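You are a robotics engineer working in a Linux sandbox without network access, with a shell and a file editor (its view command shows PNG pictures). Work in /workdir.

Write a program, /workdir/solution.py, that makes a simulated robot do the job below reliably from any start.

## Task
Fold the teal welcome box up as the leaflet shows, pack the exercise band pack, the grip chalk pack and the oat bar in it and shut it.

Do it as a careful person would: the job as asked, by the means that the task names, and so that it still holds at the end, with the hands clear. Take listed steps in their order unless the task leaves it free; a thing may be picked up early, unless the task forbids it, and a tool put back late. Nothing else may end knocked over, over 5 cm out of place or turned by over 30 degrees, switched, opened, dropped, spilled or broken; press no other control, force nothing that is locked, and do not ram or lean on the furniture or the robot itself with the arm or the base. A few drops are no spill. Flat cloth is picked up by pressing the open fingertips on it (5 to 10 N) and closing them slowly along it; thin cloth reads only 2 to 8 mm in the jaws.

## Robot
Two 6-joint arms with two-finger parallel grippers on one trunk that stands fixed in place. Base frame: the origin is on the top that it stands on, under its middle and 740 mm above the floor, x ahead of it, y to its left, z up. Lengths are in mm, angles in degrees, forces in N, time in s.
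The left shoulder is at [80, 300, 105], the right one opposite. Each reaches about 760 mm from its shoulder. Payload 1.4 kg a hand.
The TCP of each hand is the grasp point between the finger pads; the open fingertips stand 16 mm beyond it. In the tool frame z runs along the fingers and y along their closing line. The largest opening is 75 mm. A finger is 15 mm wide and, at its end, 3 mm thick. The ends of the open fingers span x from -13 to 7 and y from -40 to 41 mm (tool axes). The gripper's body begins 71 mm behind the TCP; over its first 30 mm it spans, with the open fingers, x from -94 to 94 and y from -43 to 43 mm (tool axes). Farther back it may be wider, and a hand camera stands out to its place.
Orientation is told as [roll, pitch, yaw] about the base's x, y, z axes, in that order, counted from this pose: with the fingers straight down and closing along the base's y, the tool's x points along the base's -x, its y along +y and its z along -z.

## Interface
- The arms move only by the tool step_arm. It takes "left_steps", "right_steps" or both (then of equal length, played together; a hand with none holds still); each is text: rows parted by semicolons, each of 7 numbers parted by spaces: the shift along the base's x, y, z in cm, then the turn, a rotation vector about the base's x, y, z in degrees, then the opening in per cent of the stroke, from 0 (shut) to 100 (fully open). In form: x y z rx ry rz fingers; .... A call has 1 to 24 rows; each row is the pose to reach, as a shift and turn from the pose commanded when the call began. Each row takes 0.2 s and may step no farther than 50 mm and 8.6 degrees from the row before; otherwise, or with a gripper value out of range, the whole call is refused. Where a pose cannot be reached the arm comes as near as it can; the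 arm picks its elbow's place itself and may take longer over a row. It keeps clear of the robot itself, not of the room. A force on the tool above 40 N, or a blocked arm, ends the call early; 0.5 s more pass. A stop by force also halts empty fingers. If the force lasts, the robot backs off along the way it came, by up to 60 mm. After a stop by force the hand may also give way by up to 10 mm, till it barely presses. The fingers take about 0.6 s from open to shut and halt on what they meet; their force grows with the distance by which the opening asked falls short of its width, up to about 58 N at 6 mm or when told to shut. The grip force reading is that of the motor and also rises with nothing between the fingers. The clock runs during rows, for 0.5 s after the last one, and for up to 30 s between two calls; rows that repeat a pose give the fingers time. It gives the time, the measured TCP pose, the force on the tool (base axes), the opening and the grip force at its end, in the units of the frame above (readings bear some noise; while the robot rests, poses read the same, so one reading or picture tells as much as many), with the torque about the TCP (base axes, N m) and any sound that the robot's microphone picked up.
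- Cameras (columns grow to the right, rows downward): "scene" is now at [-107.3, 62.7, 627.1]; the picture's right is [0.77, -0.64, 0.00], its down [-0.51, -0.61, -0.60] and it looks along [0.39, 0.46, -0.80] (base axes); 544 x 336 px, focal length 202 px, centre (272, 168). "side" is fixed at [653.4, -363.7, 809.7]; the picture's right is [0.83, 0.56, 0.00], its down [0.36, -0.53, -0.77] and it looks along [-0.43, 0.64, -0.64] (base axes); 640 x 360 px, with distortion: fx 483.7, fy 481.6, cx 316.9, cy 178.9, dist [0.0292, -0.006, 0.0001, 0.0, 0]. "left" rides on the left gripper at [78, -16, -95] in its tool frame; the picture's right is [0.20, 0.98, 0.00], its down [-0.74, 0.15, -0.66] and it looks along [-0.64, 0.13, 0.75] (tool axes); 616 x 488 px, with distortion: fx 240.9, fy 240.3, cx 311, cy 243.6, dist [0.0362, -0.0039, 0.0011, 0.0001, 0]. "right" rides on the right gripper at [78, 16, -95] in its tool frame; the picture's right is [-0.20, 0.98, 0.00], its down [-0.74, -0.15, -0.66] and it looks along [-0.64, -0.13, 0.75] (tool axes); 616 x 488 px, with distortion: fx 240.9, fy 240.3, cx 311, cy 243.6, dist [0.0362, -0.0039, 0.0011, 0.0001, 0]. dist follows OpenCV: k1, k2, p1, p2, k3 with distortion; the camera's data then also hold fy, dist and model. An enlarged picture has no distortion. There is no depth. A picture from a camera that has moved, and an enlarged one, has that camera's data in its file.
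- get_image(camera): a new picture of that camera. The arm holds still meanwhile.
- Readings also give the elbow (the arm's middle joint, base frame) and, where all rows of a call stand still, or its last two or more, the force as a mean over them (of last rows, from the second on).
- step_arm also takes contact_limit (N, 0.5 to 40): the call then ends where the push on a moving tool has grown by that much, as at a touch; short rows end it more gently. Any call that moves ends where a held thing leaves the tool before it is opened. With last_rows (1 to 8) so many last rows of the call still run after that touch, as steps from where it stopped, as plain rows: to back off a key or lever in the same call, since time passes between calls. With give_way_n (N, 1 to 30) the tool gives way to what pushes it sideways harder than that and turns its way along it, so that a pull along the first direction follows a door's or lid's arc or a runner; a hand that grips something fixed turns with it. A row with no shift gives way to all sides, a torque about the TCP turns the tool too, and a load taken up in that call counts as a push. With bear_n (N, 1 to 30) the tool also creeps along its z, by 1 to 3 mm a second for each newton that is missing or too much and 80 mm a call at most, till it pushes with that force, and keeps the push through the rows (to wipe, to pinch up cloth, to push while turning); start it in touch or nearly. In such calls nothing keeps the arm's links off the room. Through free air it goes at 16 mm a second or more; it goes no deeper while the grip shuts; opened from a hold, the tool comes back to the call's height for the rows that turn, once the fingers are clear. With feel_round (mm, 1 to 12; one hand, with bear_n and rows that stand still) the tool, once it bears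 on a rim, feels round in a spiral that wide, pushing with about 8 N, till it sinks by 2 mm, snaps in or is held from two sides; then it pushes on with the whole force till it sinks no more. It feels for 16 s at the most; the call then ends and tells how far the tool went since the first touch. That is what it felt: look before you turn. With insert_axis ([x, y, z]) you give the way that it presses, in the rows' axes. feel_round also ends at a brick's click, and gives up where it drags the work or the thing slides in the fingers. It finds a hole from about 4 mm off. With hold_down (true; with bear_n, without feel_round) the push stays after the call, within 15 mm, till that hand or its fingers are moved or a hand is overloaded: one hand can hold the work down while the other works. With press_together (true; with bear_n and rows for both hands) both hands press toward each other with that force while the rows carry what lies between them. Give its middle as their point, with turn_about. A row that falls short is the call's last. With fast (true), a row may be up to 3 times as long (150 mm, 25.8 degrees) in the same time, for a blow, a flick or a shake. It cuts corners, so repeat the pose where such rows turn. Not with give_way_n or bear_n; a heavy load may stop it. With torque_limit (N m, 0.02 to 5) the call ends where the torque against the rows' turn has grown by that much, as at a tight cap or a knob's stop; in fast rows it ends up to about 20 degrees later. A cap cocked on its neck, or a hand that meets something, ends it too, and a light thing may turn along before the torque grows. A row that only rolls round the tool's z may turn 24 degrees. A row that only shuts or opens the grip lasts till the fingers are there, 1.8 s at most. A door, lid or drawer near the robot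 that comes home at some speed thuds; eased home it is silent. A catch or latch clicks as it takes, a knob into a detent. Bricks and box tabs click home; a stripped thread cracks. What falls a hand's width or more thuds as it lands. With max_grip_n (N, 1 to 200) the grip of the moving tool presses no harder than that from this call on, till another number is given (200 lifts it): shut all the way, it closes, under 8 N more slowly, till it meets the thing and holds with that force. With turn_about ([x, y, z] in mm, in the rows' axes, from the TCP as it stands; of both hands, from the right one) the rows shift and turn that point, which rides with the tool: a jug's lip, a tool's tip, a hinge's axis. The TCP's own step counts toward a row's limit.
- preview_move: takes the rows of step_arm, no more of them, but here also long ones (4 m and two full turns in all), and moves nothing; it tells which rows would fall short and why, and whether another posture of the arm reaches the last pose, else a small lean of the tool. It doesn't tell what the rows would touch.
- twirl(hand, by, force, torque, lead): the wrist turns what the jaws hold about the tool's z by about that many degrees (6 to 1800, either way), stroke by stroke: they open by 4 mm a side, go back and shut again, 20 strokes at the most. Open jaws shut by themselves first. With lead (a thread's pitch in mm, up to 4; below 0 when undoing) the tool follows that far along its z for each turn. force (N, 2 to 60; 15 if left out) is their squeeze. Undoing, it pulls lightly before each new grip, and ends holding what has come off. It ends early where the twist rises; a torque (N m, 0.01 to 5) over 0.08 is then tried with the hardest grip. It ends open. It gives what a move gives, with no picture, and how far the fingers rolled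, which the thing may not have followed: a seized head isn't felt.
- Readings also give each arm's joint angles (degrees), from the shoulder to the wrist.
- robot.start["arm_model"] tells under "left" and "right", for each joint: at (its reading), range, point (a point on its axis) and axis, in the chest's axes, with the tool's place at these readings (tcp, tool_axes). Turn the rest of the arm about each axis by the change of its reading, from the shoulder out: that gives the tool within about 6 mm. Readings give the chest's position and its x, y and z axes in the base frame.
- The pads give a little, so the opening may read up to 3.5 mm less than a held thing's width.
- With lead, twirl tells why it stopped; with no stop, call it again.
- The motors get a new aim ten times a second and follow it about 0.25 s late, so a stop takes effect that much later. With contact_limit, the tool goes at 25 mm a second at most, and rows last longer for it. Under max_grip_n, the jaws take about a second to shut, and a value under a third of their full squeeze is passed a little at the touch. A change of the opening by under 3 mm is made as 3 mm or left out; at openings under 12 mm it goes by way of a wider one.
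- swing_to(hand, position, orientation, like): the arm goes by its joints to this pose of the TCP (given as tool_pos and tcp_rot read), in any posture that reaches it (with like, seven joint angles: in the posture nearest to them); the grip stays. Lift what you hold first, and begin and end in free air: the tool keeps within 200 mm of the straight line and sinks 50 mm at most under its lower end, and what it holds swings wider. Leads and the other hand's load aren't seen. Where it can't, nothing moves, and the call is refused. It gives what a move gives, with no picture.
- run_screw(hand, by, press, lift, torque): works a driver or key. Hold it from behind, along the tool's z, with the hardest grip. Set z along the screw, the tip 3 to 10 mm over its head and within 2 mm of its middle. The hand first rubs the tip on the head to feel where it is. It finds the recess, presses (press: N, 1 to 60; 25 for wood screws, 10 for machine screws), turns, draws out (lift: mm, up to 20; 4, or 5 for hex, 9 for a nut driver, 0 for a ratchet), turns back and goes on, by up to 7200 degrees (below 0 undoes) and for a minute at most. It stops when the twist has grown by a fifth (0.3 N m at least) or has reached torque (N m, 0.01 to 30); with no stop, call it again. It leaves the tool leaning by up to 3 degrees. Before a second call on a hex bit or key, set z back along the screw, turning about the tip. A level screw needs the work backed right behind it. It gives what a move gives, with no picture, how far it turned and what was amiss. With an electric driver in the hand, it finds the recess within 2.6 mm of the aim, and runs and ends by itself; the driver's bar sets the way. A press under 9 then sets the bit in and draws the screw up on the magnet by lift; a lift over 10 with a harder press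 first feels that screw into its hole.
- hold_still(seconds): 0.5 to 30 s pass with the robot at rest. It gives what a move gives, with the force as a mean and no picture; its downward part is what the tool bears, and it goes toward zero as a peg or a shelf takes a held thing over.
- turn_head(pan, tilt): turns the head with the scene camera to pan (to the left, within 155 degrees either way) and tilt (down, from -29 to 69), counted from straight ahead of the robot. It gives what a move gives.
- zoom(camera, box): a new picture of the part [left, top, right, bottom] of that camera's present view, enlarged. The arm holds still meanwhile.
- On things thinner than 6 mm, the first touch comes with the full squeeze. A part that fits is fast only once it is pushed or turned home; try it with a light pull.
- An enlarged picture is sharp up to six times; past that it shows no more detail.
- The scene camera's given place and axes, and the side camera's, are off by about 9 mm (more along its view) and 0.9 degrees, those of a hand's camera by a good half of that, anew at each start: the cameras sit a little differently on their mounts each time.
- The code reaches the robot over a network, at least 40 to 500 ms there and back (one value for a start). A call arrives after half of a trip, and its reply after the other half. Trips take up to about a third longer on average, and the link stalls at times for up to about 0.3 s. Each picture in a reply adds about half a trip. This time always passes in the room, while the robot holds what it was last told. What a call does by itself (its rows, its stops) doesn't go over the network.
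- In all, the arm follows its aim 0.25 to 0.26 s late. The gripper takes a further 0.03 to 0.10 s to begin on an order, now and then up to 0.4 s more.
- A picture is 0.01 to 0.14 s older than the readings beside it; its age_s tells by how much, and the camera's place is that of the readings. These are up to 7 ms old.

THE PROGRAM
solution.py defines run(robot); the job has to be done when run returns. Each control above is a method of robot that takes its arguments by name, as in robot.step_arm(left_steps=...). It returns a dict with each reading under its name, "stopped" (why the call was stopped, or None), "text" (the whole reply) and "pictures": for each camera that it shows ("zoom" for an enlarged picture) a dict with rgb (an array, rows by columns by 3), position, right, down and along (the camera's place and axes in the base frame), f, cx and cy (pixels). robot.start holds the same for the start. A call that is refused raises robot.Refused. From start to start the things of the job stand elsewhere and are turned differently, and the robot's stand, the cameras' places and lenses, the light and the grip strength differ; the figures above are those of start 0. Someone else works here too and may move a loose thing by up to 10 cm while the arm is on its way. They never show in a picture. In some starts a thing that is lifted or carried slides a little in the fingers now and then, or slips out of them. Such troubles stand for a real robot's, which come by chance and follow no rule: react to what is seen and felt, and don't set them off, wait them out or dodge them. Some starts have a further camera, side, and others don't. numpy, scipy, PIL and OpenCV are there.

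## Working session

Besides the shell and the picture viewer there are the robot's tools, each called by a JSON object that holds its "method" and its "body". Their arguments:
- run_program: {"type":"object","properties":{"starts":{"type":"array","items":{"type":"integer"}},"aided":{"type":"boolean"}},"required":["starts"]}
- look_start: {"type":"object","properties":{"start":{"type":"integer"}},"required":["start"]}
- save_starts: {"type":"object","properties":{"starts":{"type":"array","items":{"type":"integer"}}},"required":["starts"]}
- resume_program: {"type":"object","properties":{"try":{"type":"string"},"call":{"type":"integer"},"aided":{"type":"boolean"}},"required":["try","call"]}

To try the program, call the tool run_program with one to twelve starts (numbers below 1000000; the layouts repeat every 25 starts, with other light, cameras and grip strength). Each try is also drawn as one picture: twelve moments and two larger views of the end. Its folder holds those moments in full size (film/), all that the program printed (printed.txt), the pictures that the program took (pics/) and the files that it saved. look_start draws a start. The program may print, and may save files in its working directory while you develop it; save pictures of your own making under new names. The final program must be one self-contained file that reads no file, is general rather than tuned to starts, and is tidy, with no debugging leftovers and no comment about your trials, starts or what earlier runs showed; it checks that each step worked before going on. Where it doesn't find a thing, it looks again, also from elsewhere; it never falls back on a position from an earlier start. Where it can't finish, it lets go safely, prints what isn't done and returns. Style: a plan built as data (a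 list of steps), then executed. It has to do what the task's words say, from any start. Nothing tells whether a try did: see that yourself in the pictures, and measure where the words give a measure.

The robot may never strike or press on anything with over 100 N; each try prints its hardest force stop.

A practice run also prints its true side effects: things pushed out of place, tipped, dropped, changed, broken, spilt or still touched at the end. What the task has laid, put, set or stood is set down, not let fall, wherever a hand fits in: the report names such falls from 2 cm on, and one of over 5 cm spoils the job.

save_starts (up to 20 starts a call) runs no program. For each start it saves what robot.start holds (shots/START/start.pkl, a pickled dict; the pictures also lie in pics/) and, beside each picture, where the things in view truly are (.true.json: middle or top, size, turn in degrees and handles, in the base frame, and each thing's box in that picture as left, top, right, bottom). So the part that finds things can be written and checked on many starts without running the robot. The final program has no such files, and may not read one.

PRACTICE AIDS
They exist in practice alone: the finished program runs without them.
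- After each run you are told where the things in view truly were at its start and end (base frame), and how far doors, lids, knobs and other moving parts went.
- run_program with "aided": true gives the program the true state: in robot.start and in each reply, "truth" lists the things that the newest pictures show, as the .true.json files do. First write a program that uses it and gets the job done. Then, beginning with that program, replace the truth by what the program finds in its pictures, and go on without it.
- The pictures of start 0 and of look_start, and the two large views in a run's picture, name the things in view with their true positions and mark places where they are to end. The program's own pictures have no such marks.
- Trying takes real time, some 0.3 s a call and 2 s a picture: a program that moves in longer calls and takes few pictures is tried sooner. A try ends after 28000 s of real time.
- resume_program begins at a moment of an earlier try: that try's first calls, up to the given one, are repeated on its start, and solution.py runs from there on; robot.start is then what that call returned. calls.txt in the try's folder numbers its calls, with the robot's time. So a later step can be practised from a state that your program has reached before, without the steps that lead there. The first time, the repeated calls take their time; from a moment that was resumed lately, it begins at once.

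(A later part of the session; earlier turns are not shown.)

View /workdir/tmp/end71.png

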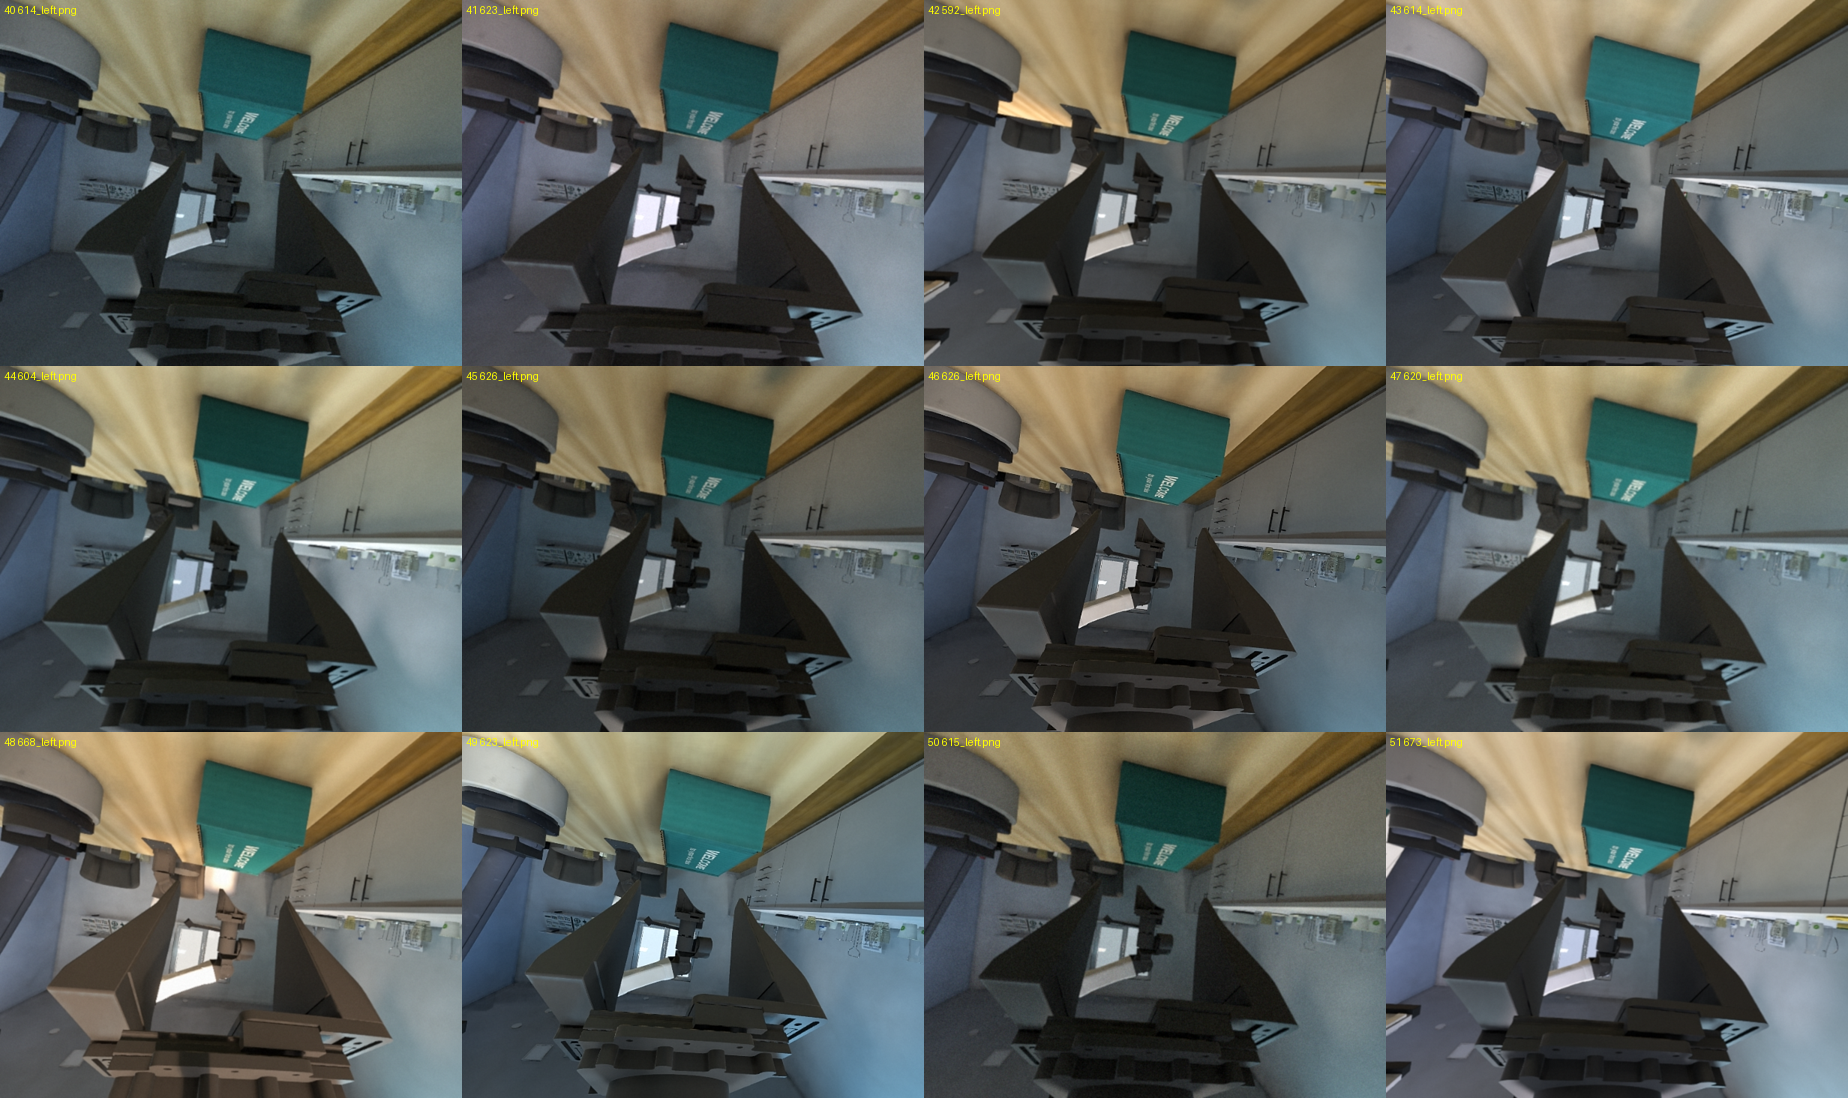

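View /workdir/tmp/end71b.png

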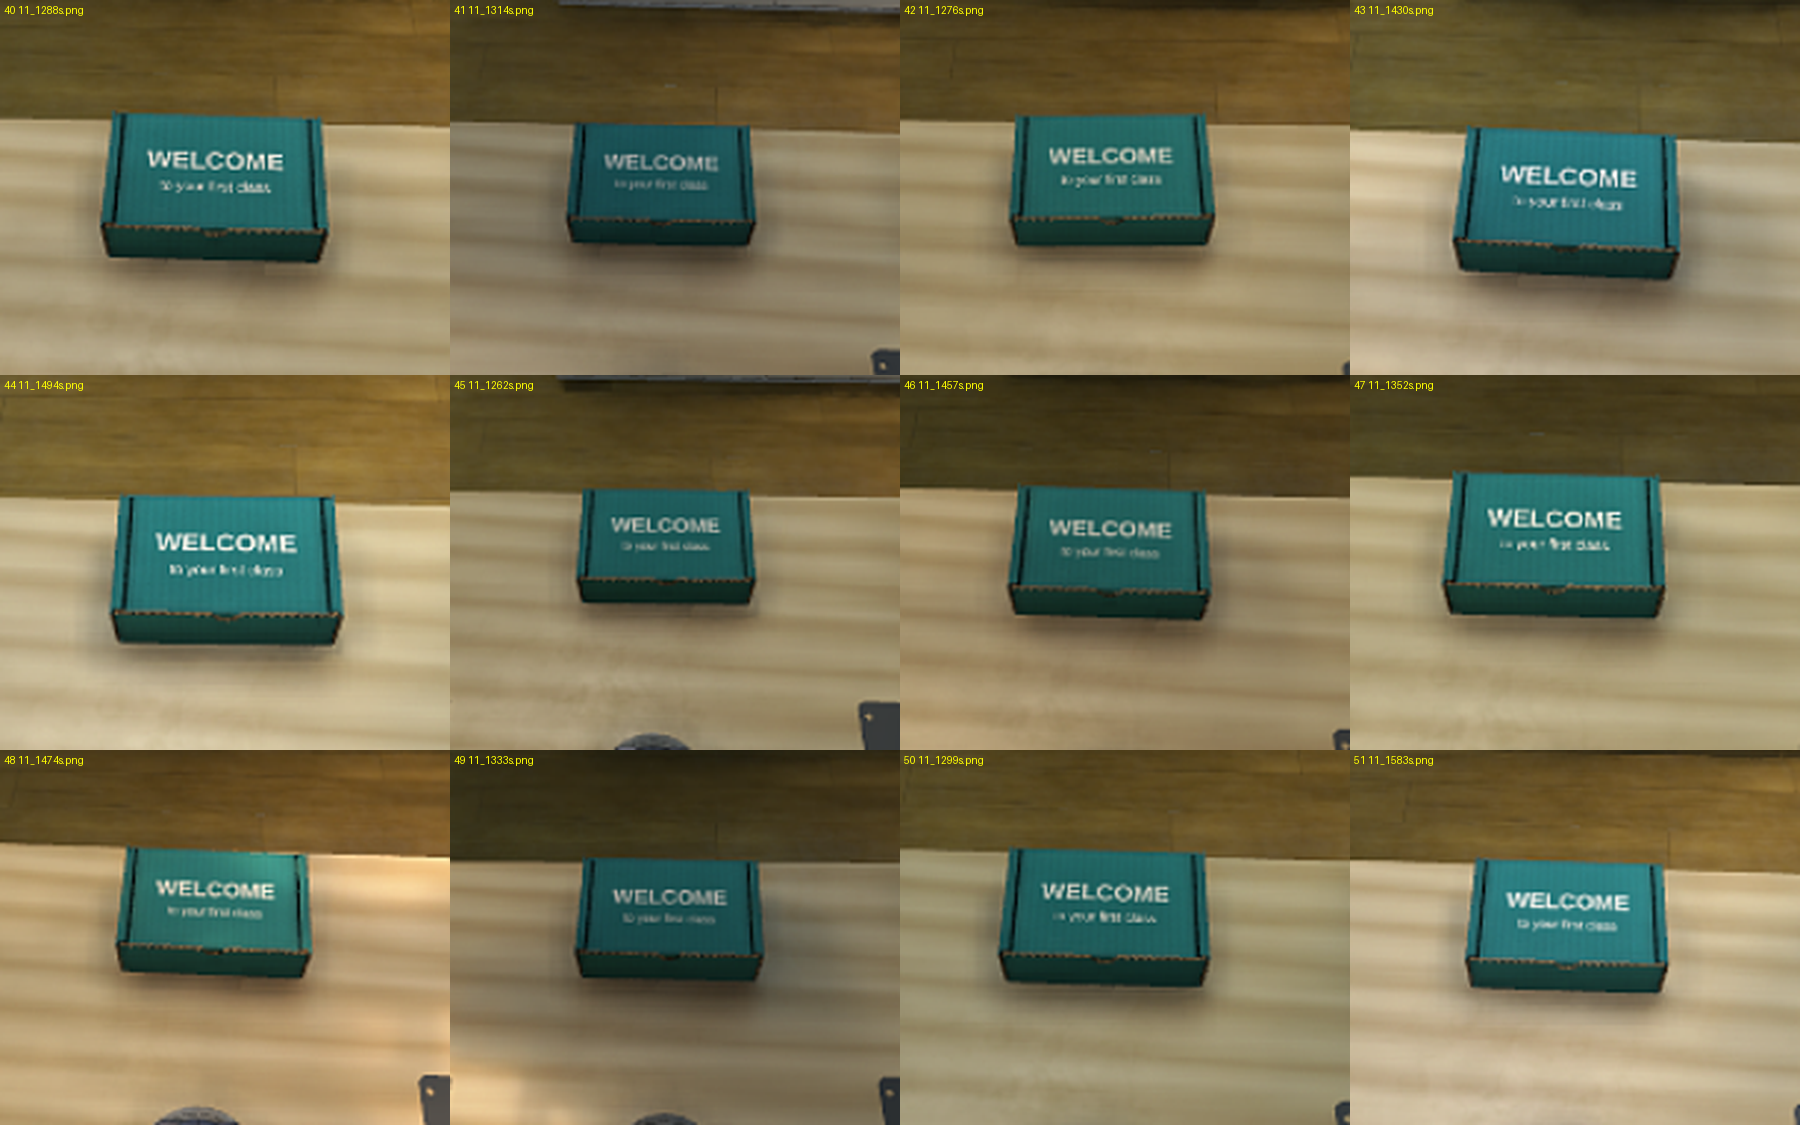

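```bash
cd /workdir; cat runs/071_start48/printed.txt; cat runs/071_start51/printed.txt; sed -n 1,5p runs/071_start48/calls.txt | cut -c1-250; ls runs/071_start48/pics | grep png | tr '\n' ' '
```

```text
Could not pack the grip chalk pack: the grip chalk pack is not in the jaws.
Could not pack the grip chalk pack: the left arm does not reach [ 176. -112.   84.].
Could not pack the grip chalk pack: the grip chalk pack is not in the jaws.
The box is folded, packed and shut.
Could not roll the right wall over: the side wall does not go home.
The box is folded, packed and shut.
1 3.5 s step_arm
2 4.9 s turn_head
3 5.1 s get_image
4 5.5 s zoom
5 8.9 s step_arm
000_left.png 000_right.png 000_scene.png 000_side.png 003_scene.png 004_zoom.png 020_scene.png 021_zoom.png 037_scene.png 038_zoom.png 051_scene.png 052_zoom.png 055_left.png 056_zoom.png 058_left.png 059_zoom.png 062_left.png 063_zoom.png 065_left.png 066_zoom.png 069_left.png 070_zoom.png 073_left.png 074_zoom.png 076_left.png 077_zoom.png 080_left.png 081_zoom.png 083_left.png 086_left.png 092_left.png 094_left.png 099_scene.png 100_zoom.png 102_scene.png 103_zoom.png 105_right.png 106_zoom.png 109_right.png 110_zoom.png 112_right.png 113_zoom.png 116_right.png 117_zoom.png 119_right.png 120_zoom.png 122_right.png 123_zoom.png 126_right.png 127_zoom.png 129_right.png 130_zoom.png 132_right.png 133_zoom.png 136_right.png 137_zoom.png 139_right.png 140_zoom.png 145_right.png 146_zoom.png 151_scene.png 152_zoom.png 154_scene.png 155_zoom.png 165_scene.png 166_zoom.png 185_zoom.png 208_zoom.png 221_zoom.png 222_zoom.png 232_zoom.png 239_zoom.png 251_zoom.png 267_zoom.png 268_zoom.png 276_zoom.png 288_zoom.png 303_zoom.png 304_zoom.png 310_zoom.png 328_zoom.png 359_zoom.png 371_zoom.png 376_zoom.png 414_zoom.png 426_zoom.png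 434_zoom.png 435_zoom.png 437_left.png 439_left.png 444_left.png 450_zoom.png 459_left.png 460_zoom.png 464_left.png 466_left.png 469_left.png 475_zoom.png 478_left.png 490_zoom.png 493_left.png 496_left.png 499_left.png 503_left.png 507_zoom.png 510_left.png 513_left.png 515_left.png 519_left.png 526_zoom.png 534_left.png 535_zoom.png 538_left.png 540_left.png 543_left.png 550_zoom.png 561_left.png 565_zoom.png 573_zoom.png 582_zoom.png 598_zoom.png 602_zoom.png 607_zoom.png 623_zoom.png 638_zoom.png 646_zoom.png 668_left.png 
```

```bash
cd /workdir; sed -n 700,1130p solution.py
```

```text
def search_box(cam, box, folds):
    """Rough (x, y, yaw) of a partly folded box that has been moved: where its silhouette best covers the teal."""
    card, outlines = teal_maps(cam["rgb"])[1].astype(np.uint8), panel_outlines(folds)

    def overlap(place):
        shape = silhouette(cam, place, outlines)
        return (shape & card).sum() / ((shape | card).sum() + 1)

    for step, turn in ((45, 20), (20, 12), (9, 5), (4, 2)):
        box = max((box + vec(*k) * [step, step, turn] for k in product(range(-2, 3), repeat=3)), key=overlap)
    return box


def find_edge(cam):
    """The x of the table's far edge, where the colour steps along most of a line; or None."""
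    xs = np.arange(240.0, 460)
    X, Y = np.meshgrid(xs, np.arange(-400.0, 401, 10), indexing="ij")
    uv = project(cam, np.dstack([X, Y, X * 0]))
    light = np.log(sample(cv2.GaussianBlur(cam["rgb"].astype(np.float32), (0, 0), 0.6), uv) + 8)
    light[sample(cv2.dilate(teal_maps(cam["rgb"])[1], np.ones((5, 5))), uv) > 0] = np.nan
    step = np.ma.median(np.ma.masked_invalid(np.linalg.norm(light[10:] - light[:-10], axis=2)), axis=1).filled(0)
    step = np.convolve(step, np.ones(7) / 7, "same")
    return xs[5 + step.argmax()] if step.max() > 0.3 else None


def find_tip(cam, p, R, side):
    """The pixel of the apex of one open finger, seen against something lighter."""
    red = cv2.GaussianBlur(cam["rgb"][..., 0].astype(np.float32), (0, 0), 0.6)
    origin = project(cam, p + R @ [0, 39 * side, TIP])
    d = unit(origin - project(cam, p + R @ [0, 40 * side, -4])) * cam["f"] / 135
    across = vec(-d[1], d[0])
    A, B = np.meshgrid(np.arange(-26, 22, 0.1), np.arange(-22, 22, 0.1), indexing="ij")
    patch = np.nan_to_num(sample(red, origin + A[..., None] * d + B[..., None] * across))
    back, finger = np.median(patch[200:]), np.percentile(patch[:60], 8)
    dark = cv2.morphologyEx((patch < (finger + back) / 2).astype(np.uint8), cv2.MORPH_OPEN, np.ones((9, 9)))
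    labels = cv2.connectedComponents(dark)[1]
    root = labels[:5][labels[:5] > 0]
    if not len(root) or back < 1.4 * finger:
        return None
    blob = labels == np.bincount(root).argmax()
    i = np.nonzero(blob.any(1))[0].max()
    if not 70 < i < 440 or blob[i - 20].sum() > 100:
        return None
    return origin + A[i, 0] * d + (B[0, 0] + 0.1 * np.nonzero(blob[i - 20:i - 5])[1].mean()) * across


# --------------------------------------------------------------- calibration

APEX = vec(4.5, 39, 16.8)
HEAD_SPREAD = vec(7, 7, 11, 0.6, 0.6, 0.6)
# How far back, up and outward a hand may go at the ends of a swing.
LIFTS = [(0, 30, 0), (0, 60, 0), (0, 0, 60), (50, 30, 0), (0, 100, 0), (0, 60, 60), (70, 30, 70), (0, 100, 100), (0, 150, 0), (0, 150, 100)]
GAZES = [vec(250, 10, 20), vec(170, 250, 0), vec(200, -150, 0)]
SPANS = (45, 35, 25, 16, 10, 6, 4, 3, 3)


class Eyes(Body):
    """The cameras, and the errors of cameras and arms as measured on the flat blank."""

    def __init__(self, robot):
        super().__init__(robot)
        self.head_err = np.zeros(6)
        self.head = {k: v for k, v in robot.start["pictures"]["scene"].items() if k != "rgb"}
        self.head_size = vec(*robot.start["pictures"]["scene"]["rgb"].shape[1::-1])
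        self.places = []      # (x, y, yaw) of the blank, each time it lay somewhere new
        self.views = []
        self.tips = {}        # for each hand, its camera and the pixels of its fingertips in several pictures
        self.edge = None      # the x of the table's far edge
        self.leeway = 40      # the room that a swing keeps
        self.box = None
        self.folds = {}       # the angle of each crease

    def head_camera(self, given, err=None):
        e, A = self.head_err if err is None else err, cam_axes(given)
        return given["position"] + A @ e[:3], A @ rot(e[3:])

    def face(self, point):
        """Turn the head toward a point and return its whole picture."""
        d = point - vec(-120, 0, 620)
        self.note(self.robot.turn_head(pan=float(heading(d)), tilt=float(min(68, heading([np.hypot(*d[:2]), -d[2]])))))
        given = self.robot.get_image(camera="scene")["pictures"]["scene"]
        self.head = {k: v for k, v in given.items() if k != "rgb"}
        return placed(given, *self.head_camera(given))

    def close_up(self, point, half):
        """An enlarged head picture that reaches about half to each side of a point."""
        cam = placed(self.head, *self.head_camera(self.head))
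        size = self.head_size * min(0.5, half * cam["f"] / ((point - cam["position"]) @ cam["along"]) / self.head_size[0])
        middle = np.clip(project(cam, point), size, self.head_size - size)
        given = self.robot.zoom(camera="scene", box=[int(v) for v in (*(middle - size), *(middle + size))])["pictures"]["zoom"]
        return dict(placed(given, *self.head_camera(given)), given={k: v for k, v in given.items() if k != "rgb"})

    def hand_view(self, hand, box=None):
        arm = self.arms[hand]
        if box is None:
            given = self.robot.get_image(camera=hand)["pictures"][hand]
        else:
            given = self.robot.zoom(camera=hand, box=box)["pictures"]["zoom"]
        return placed(given, *arm.camera(way=arm.way))

    def see_tips(self, hand):
        """Measure where the open fingertips stand in the hand's own camera."""
        arm, lens = self.arms[hand], self.arms[hand].lens
        cam = placed(self.hand_view(hand, [int(lens["cx"] + d) if i % 2 == 0 else int(lens["cy"] + d)
                                           for i, d in enumerate((-125, -110, 125, 88))]), *arm.mount)
        found = [find_tip(cam, np.zeros(3), np.eye(3), side) for side in (1, -1)]
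        if found[0] is not None and found[1] is not None and abs(np.linalg.norm(found[0] - found[1]) / cam["f"] - 0.575) < 0.08:
            del cam["rgb"]
            self.tips.setdefault(hand, (cam, []))[1].append(found)

    def add_view(self, source, cam, spread=(10, 10, 10, 3, 3, 3)):
        """Measure a camera's place against the flat blank and keep it for adjust."""
        start = in_box(cam, self.box)
        x, info, agree = fit_outline(cam, lambda x: shifted(start, x), spread, SPANS)
        if agree < 70:
            return False
        found = shifted(start, x)
        floor = np.diag(vec(0.5, 0.5, 0.5, 0.12, 0.12, 0.12) ** 2) * (0.05 if source == "scene" else 1)
        weight = np.linalg.cholesky(np.linalg.inv(np.linalg.inv(info + 1e-3 * np.eye(6)) + floor)).T
        state = cam["given"] if source == "scene" else (self.arms[source].q, self.arms[source].way)
        self.views.append((source, state, len(self.places) - 1, found["position"], cam_axes(found), weight))
        return True

    def adjust(self):
        """Find the errors of head and arms, and the blank's places, that best explain all views."""
        n = len(ARM_SPREAD)
        spread = np.r_[HEAD_SPREAD, ARM_SPREAD, ARM_SPREAD]
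        known = {}

        def split(x):
            e = x[:len(spread)] * spread
            return {"scene": e[:6], "left": e[6:6 + n], "right": e[6 + n:]}, x[len(spread):].reshape(-1, 3)

        def miss(x):
            errs, places = split(x)
            out = [x[:len(spread)]]
            for i, (source, state, k, p, A, weight) in enumerate(self.views):
                key = (i, errs[source].tobytes(), places[k].tobytes())
                if key not in known:
                    at, axes = (self.head_camera(state, errs[source]) if source == "scene"
                                else self.arms[source].camera(state[0], errs[source], state[1]))
                    R = rot_z(-places[k][2])
                    turn = np.degrees(cv2.Rodrigues(R @ axes @ A.T)[0].ravel())
                    known[key] = weight @ np.r_[R @ (at - [*places[k][:2], 0]) - p, turn]
                out.append(known[key])
            for hand, (cam, found) in self.tips.items():
                e, (p, A) = errs[hand], self.arms[hand].mount
                seen = project(placed(cam, p + e[:3], rot(e[3:6]) @ A), [APEX, APEX * [1, -1, 1]])
                out.append(((seen - np.median(found, 0)) * 135 / cam["f"] / 0.3).ravel())
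            return np.concatenate(out)

        x = np.r_[np.r_[self.head_err, self.arms["left"].err, self.arms["right"].err] / spread, np.ravel(self.places)]
        x = least_squares(miss, x, max_nfev=4).x
        errs, places = split(least_squares(miss, x, loss="soft_l1", f_scale=3, max_nfev=8).x)
        self.head_err, self.places, self.box = errs["scene"], list(places), places[-1].copy()
        for h in HANDS:
            self.arms[h].err = errs[h]

    def to_base(self, *P):
        """A point given in box axes."""
        return rot_z(self.box[2]) @ vec(*P).ravel() + [self.box[0], self.box[1], 0]

    def find_blank(self):
        """Find the flat blank and the table's edge with the head camera, and take the blank as lying in a new place."""
        for point in GAZES:
            cam = self.face(point)
            box = search_blank(cam)
            if box is None:
                continue
            self.box = box
            self.places.append(box)
            if not self.add_view("scene", self.close_up(self.to_base(50, 0, 0), 330)):
                self.places.pop()
                continue
            self.adjust()
            self.edge = find_edge(placed(cam, *self.head_camera(self.head))) or self.edge
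            if self.edge:
                return
        raise Trouble("the flat box and the table's edge are not to be seen")

    def match(self, cam, box, spread, guesses):
        """Fit the box to a picture from each guess at its angles, and take the best fit if it is good.

        The first guess is what is expected, and holds unless the picture speaks against it."""
        balls = np.vstack([part for arm in self.arms.values() for part in arm.spheres(arm.q)])
        fits = [fit_box(cam, box, {**self.folds, **guess}, spread, balls, SPANS[2:]) for guess in guesses]
        scores = [1.85 * agree - 0.85 * due - mismatch(cam, place, folds, balls) / 30 for place, folds, agree, due in fits]
        scores[0] += 8
        place, folds, agree, due = fits[np.argmax(scores)]
        if agree < max(25, 0.45 * due):
            return False
        self.box, self.folds = place, folds
        return True

    def observe(self, spread=None, guesses=({},), place=(8, 8, 3), at=(30, 0, 25), half=270):
        """Measure the box's place, and the creases named in spread, with the head camera."""
        box = self.box
        for point in GAZES:
            if self.match(self.close_up(rot_z(box[2]) @ at + [*box[:2], 0], half), box, {"box": place, **(spread or {})}, guesses):
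                return
            box = search_box(self.face(point), box, {**self.folds, **guesses[0]})
        raise Trouble("the box is not to be seen as it should be")

    def postures(self, hand, count):
        """A number of well spread postures of an arm from which its camera sees much of the flat blank."""
        arm, rng = self.arms[hand], np.random.default_rng(SIGN[hand] + 7)
        outline = FLAT_POINTS @ rot_z(self.box[2]).T + [*self.box[:2], 0]
        good = []
        for _ in range(4000):
            p = rng.uniform([170, -130, 60], [340, 190, 170]) * [1, SIGN[hand], 1]
            R = pointing(rng.uniform(-190, 40) * SIGN[hand], rng.uniform(0, 62), rng.uniform(-180, 180))
            cam = placed(arm.lens, p + R @ arm.mount[0], R @ arm.mount[1])
            u, v = project(cam, outline).T
            if ((u > 0) & (u < 2 * cam["cx"]) & (v > 0) & (v < cam["cy"] + 15)).sum() < 130 or cam["position"][2] < 100:
                continue
            q, miss = arm.reach(p + R[:, 2] * TIP, R)
            if miss < 0.5 and np.minimum(q - arm.lo, arm.hi - q).min() > 3 and min(self.clearance(hand, q), self.box_room(hand, q, 100)) > 45:
                good.append(q)
            if len(good) >= 80:
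                break
        chosen = good[:1]
        while len(chosen) < min(count, len(good)):
            chosen.append(max(good, key=lambda q: min(np.linalg.norm((q - c) * [1.5, 1.5, 1, 1.5, 1.5, 0.7]) for c in chosen)))
        return chosen

    def survey(self, hand, count=12):
        """Look at the flat blank, and at the fingertips, from many postures of one arm."""
        arm, chosen, taken = self.arms[hand], self.postures(hand, count), 0
        while chosen:
            q = chosen.pop(int(np.argmin([np.abs(c - arm.aim).max() for c in chosen])))
            if self.swing(hand, q, 100) is None and self.add_view(hand, self.hand_view(hand)):
                taken += 1
                if len(self.tips.get(hand, ((), ()))[1]) < 5:
                    self.see_tips(hand)
                if taken == 3:
                    self.adjust()
        if taken < 7 or hand not in self.tips:
            raise Trouble(f"the {hand} hand's camera does not show the flat box and the fingertips")
        self.adjust()

    def limb_room(self, hand, q, box):
        """Room between a wrist and forearm at joints q and a box that stands at (x, y, yaw)."""
        own, limbs = self.arms[hand].spheres(q)
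        return card_room((np.vstack([own[-2:], limbs[-4:]])[:, :3] - [*box[:2], 0]) @ rot_z(box[2]), self.folds) - 36

    def box_room(self, hand, q, grip):
        """Room between an arm at joints q and the box or the table."""
        p, R = self.arms[hand].tip(q)
        points = hand_points(hand, 0.75 * grip) @ R.T + p
        least = np.where(points[:, 0] < (self.edge or np.inf) + 8, points[:, 2], 99).min()
        if self.box is None:
            return least
        return min(least, card_room((points - [*self.box[:2], 0]) @ rot_z(self.box[2]), self.folds), self.limb_room(hand, q, self.box))

    def swing(self, hand, q, grip=None):
        """Go to joints q by the joints, arching the way as far as it takes to stay clear of the box and the robot."""
        arm, ways = self.arms[hand], []
        grip = arm.grip if grip is None else grip
        ends = [(arm.tip(joints)[0], self.box_room(hand, joints, g) - 2) for joints, g in ((arm.aim, arm.grip), (q, grip))]
        tight = min(15, *(self.clearance(hand, joints) - 1 for joints in (q, arm.aim)))

        def spare(joints, g):
            wanted = min(self.leeway, *(max(free, min(12, free + np.linalg.norm(arm.tip(joints)[0] - p) / 4)) for p, free in ends))
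            return min(self.box_room(hand, joints, g) - wanted, self.clearance(hand, joints) - tight)

        def routes():
            drawn = [np.r_[joints[0], 5, 100, 72, 90, joints[5]] for joints in (arm.aim, q)]
            tucked = (q + arm.aim) / 2
            tucked[1:5] = 25, 72, 80, 90
            lifts = [vec(-back, out * SIGN[hand], up) for back, up, out in LIFTS]
            raised = [[arm.solve(p + lift, R, joints, 40.0)[0] for joints in (arm.aim, q) for p, R in [arm.tip(joints)]] for lift in lifts]
            yield [arm.aim, q]
            for via, (first, last) in product(([], [tucked], drawn), raised):
                yield [arm.aim, first, *via, last, q]
            rng = np.random.default_rng(0)
            for _ in range(250):
                via = np.clip((q + arm.aim) / 2 + rng.normal(0, [25, 20, 25, 25, 20, 30]), arm.lo, arm.hi)
                if spare(via, max(grip, arm.grip)) > 0:
                    yield [arm.aim, raised[rng.integers(len(lifts))][0], via, raised[rng.integers(len(lifts))][1], q]

        for stations in routes():
            way = [row[0] for a, b in zip(stations, stations[1:]) for row in arm.arc(b, None, a)]
            rows = [(joints, arm.grip if k < len(way) // 2 else grip, np.zeros(3)) for k, joints in enumerate(way)]
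            least = np.inf
            for k, (a, b) in enumerate(zip([arm.aim] + way, way)):
                wide = max(row[1] for row in rows[max(0, k - 3):k + 1])
                least = min(least, spare((a + b) / 2, wide), spare(b, wide))
                if ways and least < max(w[0] for w in ways):
                    break
            ways.append((least, rows))
            if least >= 0:
                break
        least, rows = max(ways, key=lambda way: way[0])
        if least < -10:
            raise Trouble(f"the {hand} arm finds no free way")
        return self.play(free=True, **{hand: rows})


# ------------------------------------------------------------------- motions

def press_spots():
    """Points of the flat blank that lie well inside its outline."""
    whole = cv2.morphologyEx(np.max(list(MASKS.values()), 0), cv2.MORPH_CLOSE, np.ones((15, 15)))
    inside = cv2.distanceTransform(whole, cv2.DIST_L2, 5) / 2
    return [vec(x, y) for x in range(-80, 250, 20) for y in range(-180, 181, 20) if inside[2 * y + 600, 2 * x + 600] > 22]


PRESS_SPOTS = press_spots()


def mirrored(A, side):
    """Tool axes as given, or for side -1 their mirror image."""
    return vec(1, side, 1)[:, None] * A * vec(1, side, 1)


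class Hands(Eyes):
    """The basic motions."""

    side = 1

    def go(self, hand, p, R, grip=None):
        q, miss = self.arms[hand].reach(p, R)
        if miss > 8:
            raise Trouble(f"the {hand} arm does not reach {np.round(p)}")
        self.swing(hand, q, grip)

    def keyed(self, P, A, gap=None, push=(0, 0, 0)):
        """A pose for line, from a key in box axes. While side is -1, keys stand for their mirror image."""
        mirror, B = vec(1, self.side, 1), rot_z(self.box[2])
        return self.to_base(P * mirror), B @ mirrored(A, self.side), None if gap is None else gap / 0.75, B @ (push * mirror)

    def felt(self, hand):
        """Where the fingertips are, in the axes of keyed."""
        return rot_z(-self.box[2]) @ (self.arms[hand].tip()[0] - [*self.box[:2], 0]) * [1, self.side, 1]

    def move(self, hand, *keys, step=20, **options):
        """Go along straight lines through keys: fingertips, axes and, if given, gap and push."""
        return self.play(**{hand: self.arms[hand].line([self.keyed(*key) for key in keys], step)}, **options)

    def go_to(self, hand, *key):
        self.go(hand, *self.keyed(*key)[:3])

    def park(self, *hands):
        for h in hands:
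            self.go(h, vec(230, 335 * SIGN[h], 70), mirrored(pointing(-90, 0, 0), SIGN[h]))
            if np.abs(self.arms[h].q - self.arms[h].aim).max() > 1.2:
                self.anchor(h)

    def use(self, hand):
        """Take keys as meant for the left hand, and mirror them for the right."""
        self.side = SIGN[hand]

    def shove(self, goal):
        """Press the flat blank with both hands and slide it to goal (x, y, yaw), if two good spots to press are found."""
        def spot(point, t, z=0):
            x, y, yaw = self.box + (goal - self.box) * t
            return rot_z(yaw) @ vec(*point, 0) + [x, y, z]

        def fits(hand, point):
            ways = [spot(point, t) for t in np.linspace(0, 1, 5)]
            return all(125 < x < self.edge - 33 and np.hypot(x - 60, y - 300 * SIGN[hand]) > 200 and -130 < y * SIGN[hand] < 400 for x, y, _ in ways)

        pairs = [(a, b) for a, b in product(*([p for p in PRESS_SPOTS if fits(h, p)] for h in HANDS))
                 if min((spot(a, t) - spot(b, t))[1] for t in (0, 1)) > 130 and np.linalg.norm(a - b) > 170]
        if not pairs:
            return False
        points = dict(zip(HANDS, max(pairs, key=lambda pair: np.linalg.norm(pair[0] - pair[1]))))
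        n = int(max(np.linalg.norm(spot(p, 1) - spot(p, 0)) for p in points.values()) / 14) + 1
        axes = {h: mirrored(pointing(-90, 14, 0), SIGN[h]) for h in HANDS}
        for h in HANDS:
            self.go(h, spot(points[h], 0, 35), axes[h], 0)
        self.play(**{h: self.arms[h].line([(spot(p, 0, 10), axes[h]), (spot(p, 0, 1), axes[h], 0, -6 * EZ)], 8) for h, p in points.items()})
        for k in range(0, n, 4):
            rows = {}
            for h, p in points.items():
                z, ts = self.arms[h].tip()[0][2], np.arange(k + 1, min(k + 4, n) + 1) / n
                rows[h] = self.arms[h].line([(spot(p, t, z), axes[h], 0, 4 * unit(spot(p, t) - spot(p, t - 0.01)) - 7 * EZ) for t in ts])
            if self.play(**rows):
                break
        self.play(**{h: self.arms[h].line([(p, axes[h]), (p + EZ * 50, axes[h])]) for h in HANDS for p in [self.arms[h].tip()[0]]})
        return True

    def lay_out(self, inside, within):
        """Slide the flat blank till it lies along the table's edge, with its middle so far inside of it."""
        for _ in range(12):
            self.find_blank()
            way = vec(self.edge - inside, 36, -90) - self.box
            way[2] = wrap(way[2])
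            if (np.abs(way) < within).all():
                return
            if not any(self.shove(self.box + way * part) for part in (1.1, 1, 0.8, 0.6, 0.4, 0.2)):
                break
            self.park(*HANDS)
        raise Trouble("the flat box does not slide into place")


# ------------------------------------------------------------------- folding

def other(hand):
    return "right" if hand == "left" else "left"


def ramp(a, start, end):
    return float(np.clip((a - start) / (end - start), 0, 1))


def between(table, a):
    """The row of a table, less its first column, where that column is a."""
    table = np.array(table, float)
    return [np.interp(a, table[:, 0], column) for column in table.T[1:]]


def touching(name, folds, point, A):
    """Where shut fingertips with axes A touch the outer face of a panel, those axes, and the face's inward normal."""
    R, t = panel_pose(name, folds)
    n = R @ EZ
    return R @ vec(*point, 0) + t - n * (6.5 * abs(n @ A[:, 0]) + 3 * abs(n @ A[:, 1])), A, n


def leaning(ahead, inward, camera):
    """Axes of fingers that point so many degrees toward +x and -y, with the camera at a heading."""
    azimuth = heading([ahead, -inward])
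    return pointing(azimuth, np.hypot(ahead, inward), camera + 90 - azimuth)


def beside(P, A, gap):
    """The middle of the jaws when the tip of the finger on the -y side is at P."""
    return P + A[:, 1] * np.sign(A[1, 1]) * gap / 2
```

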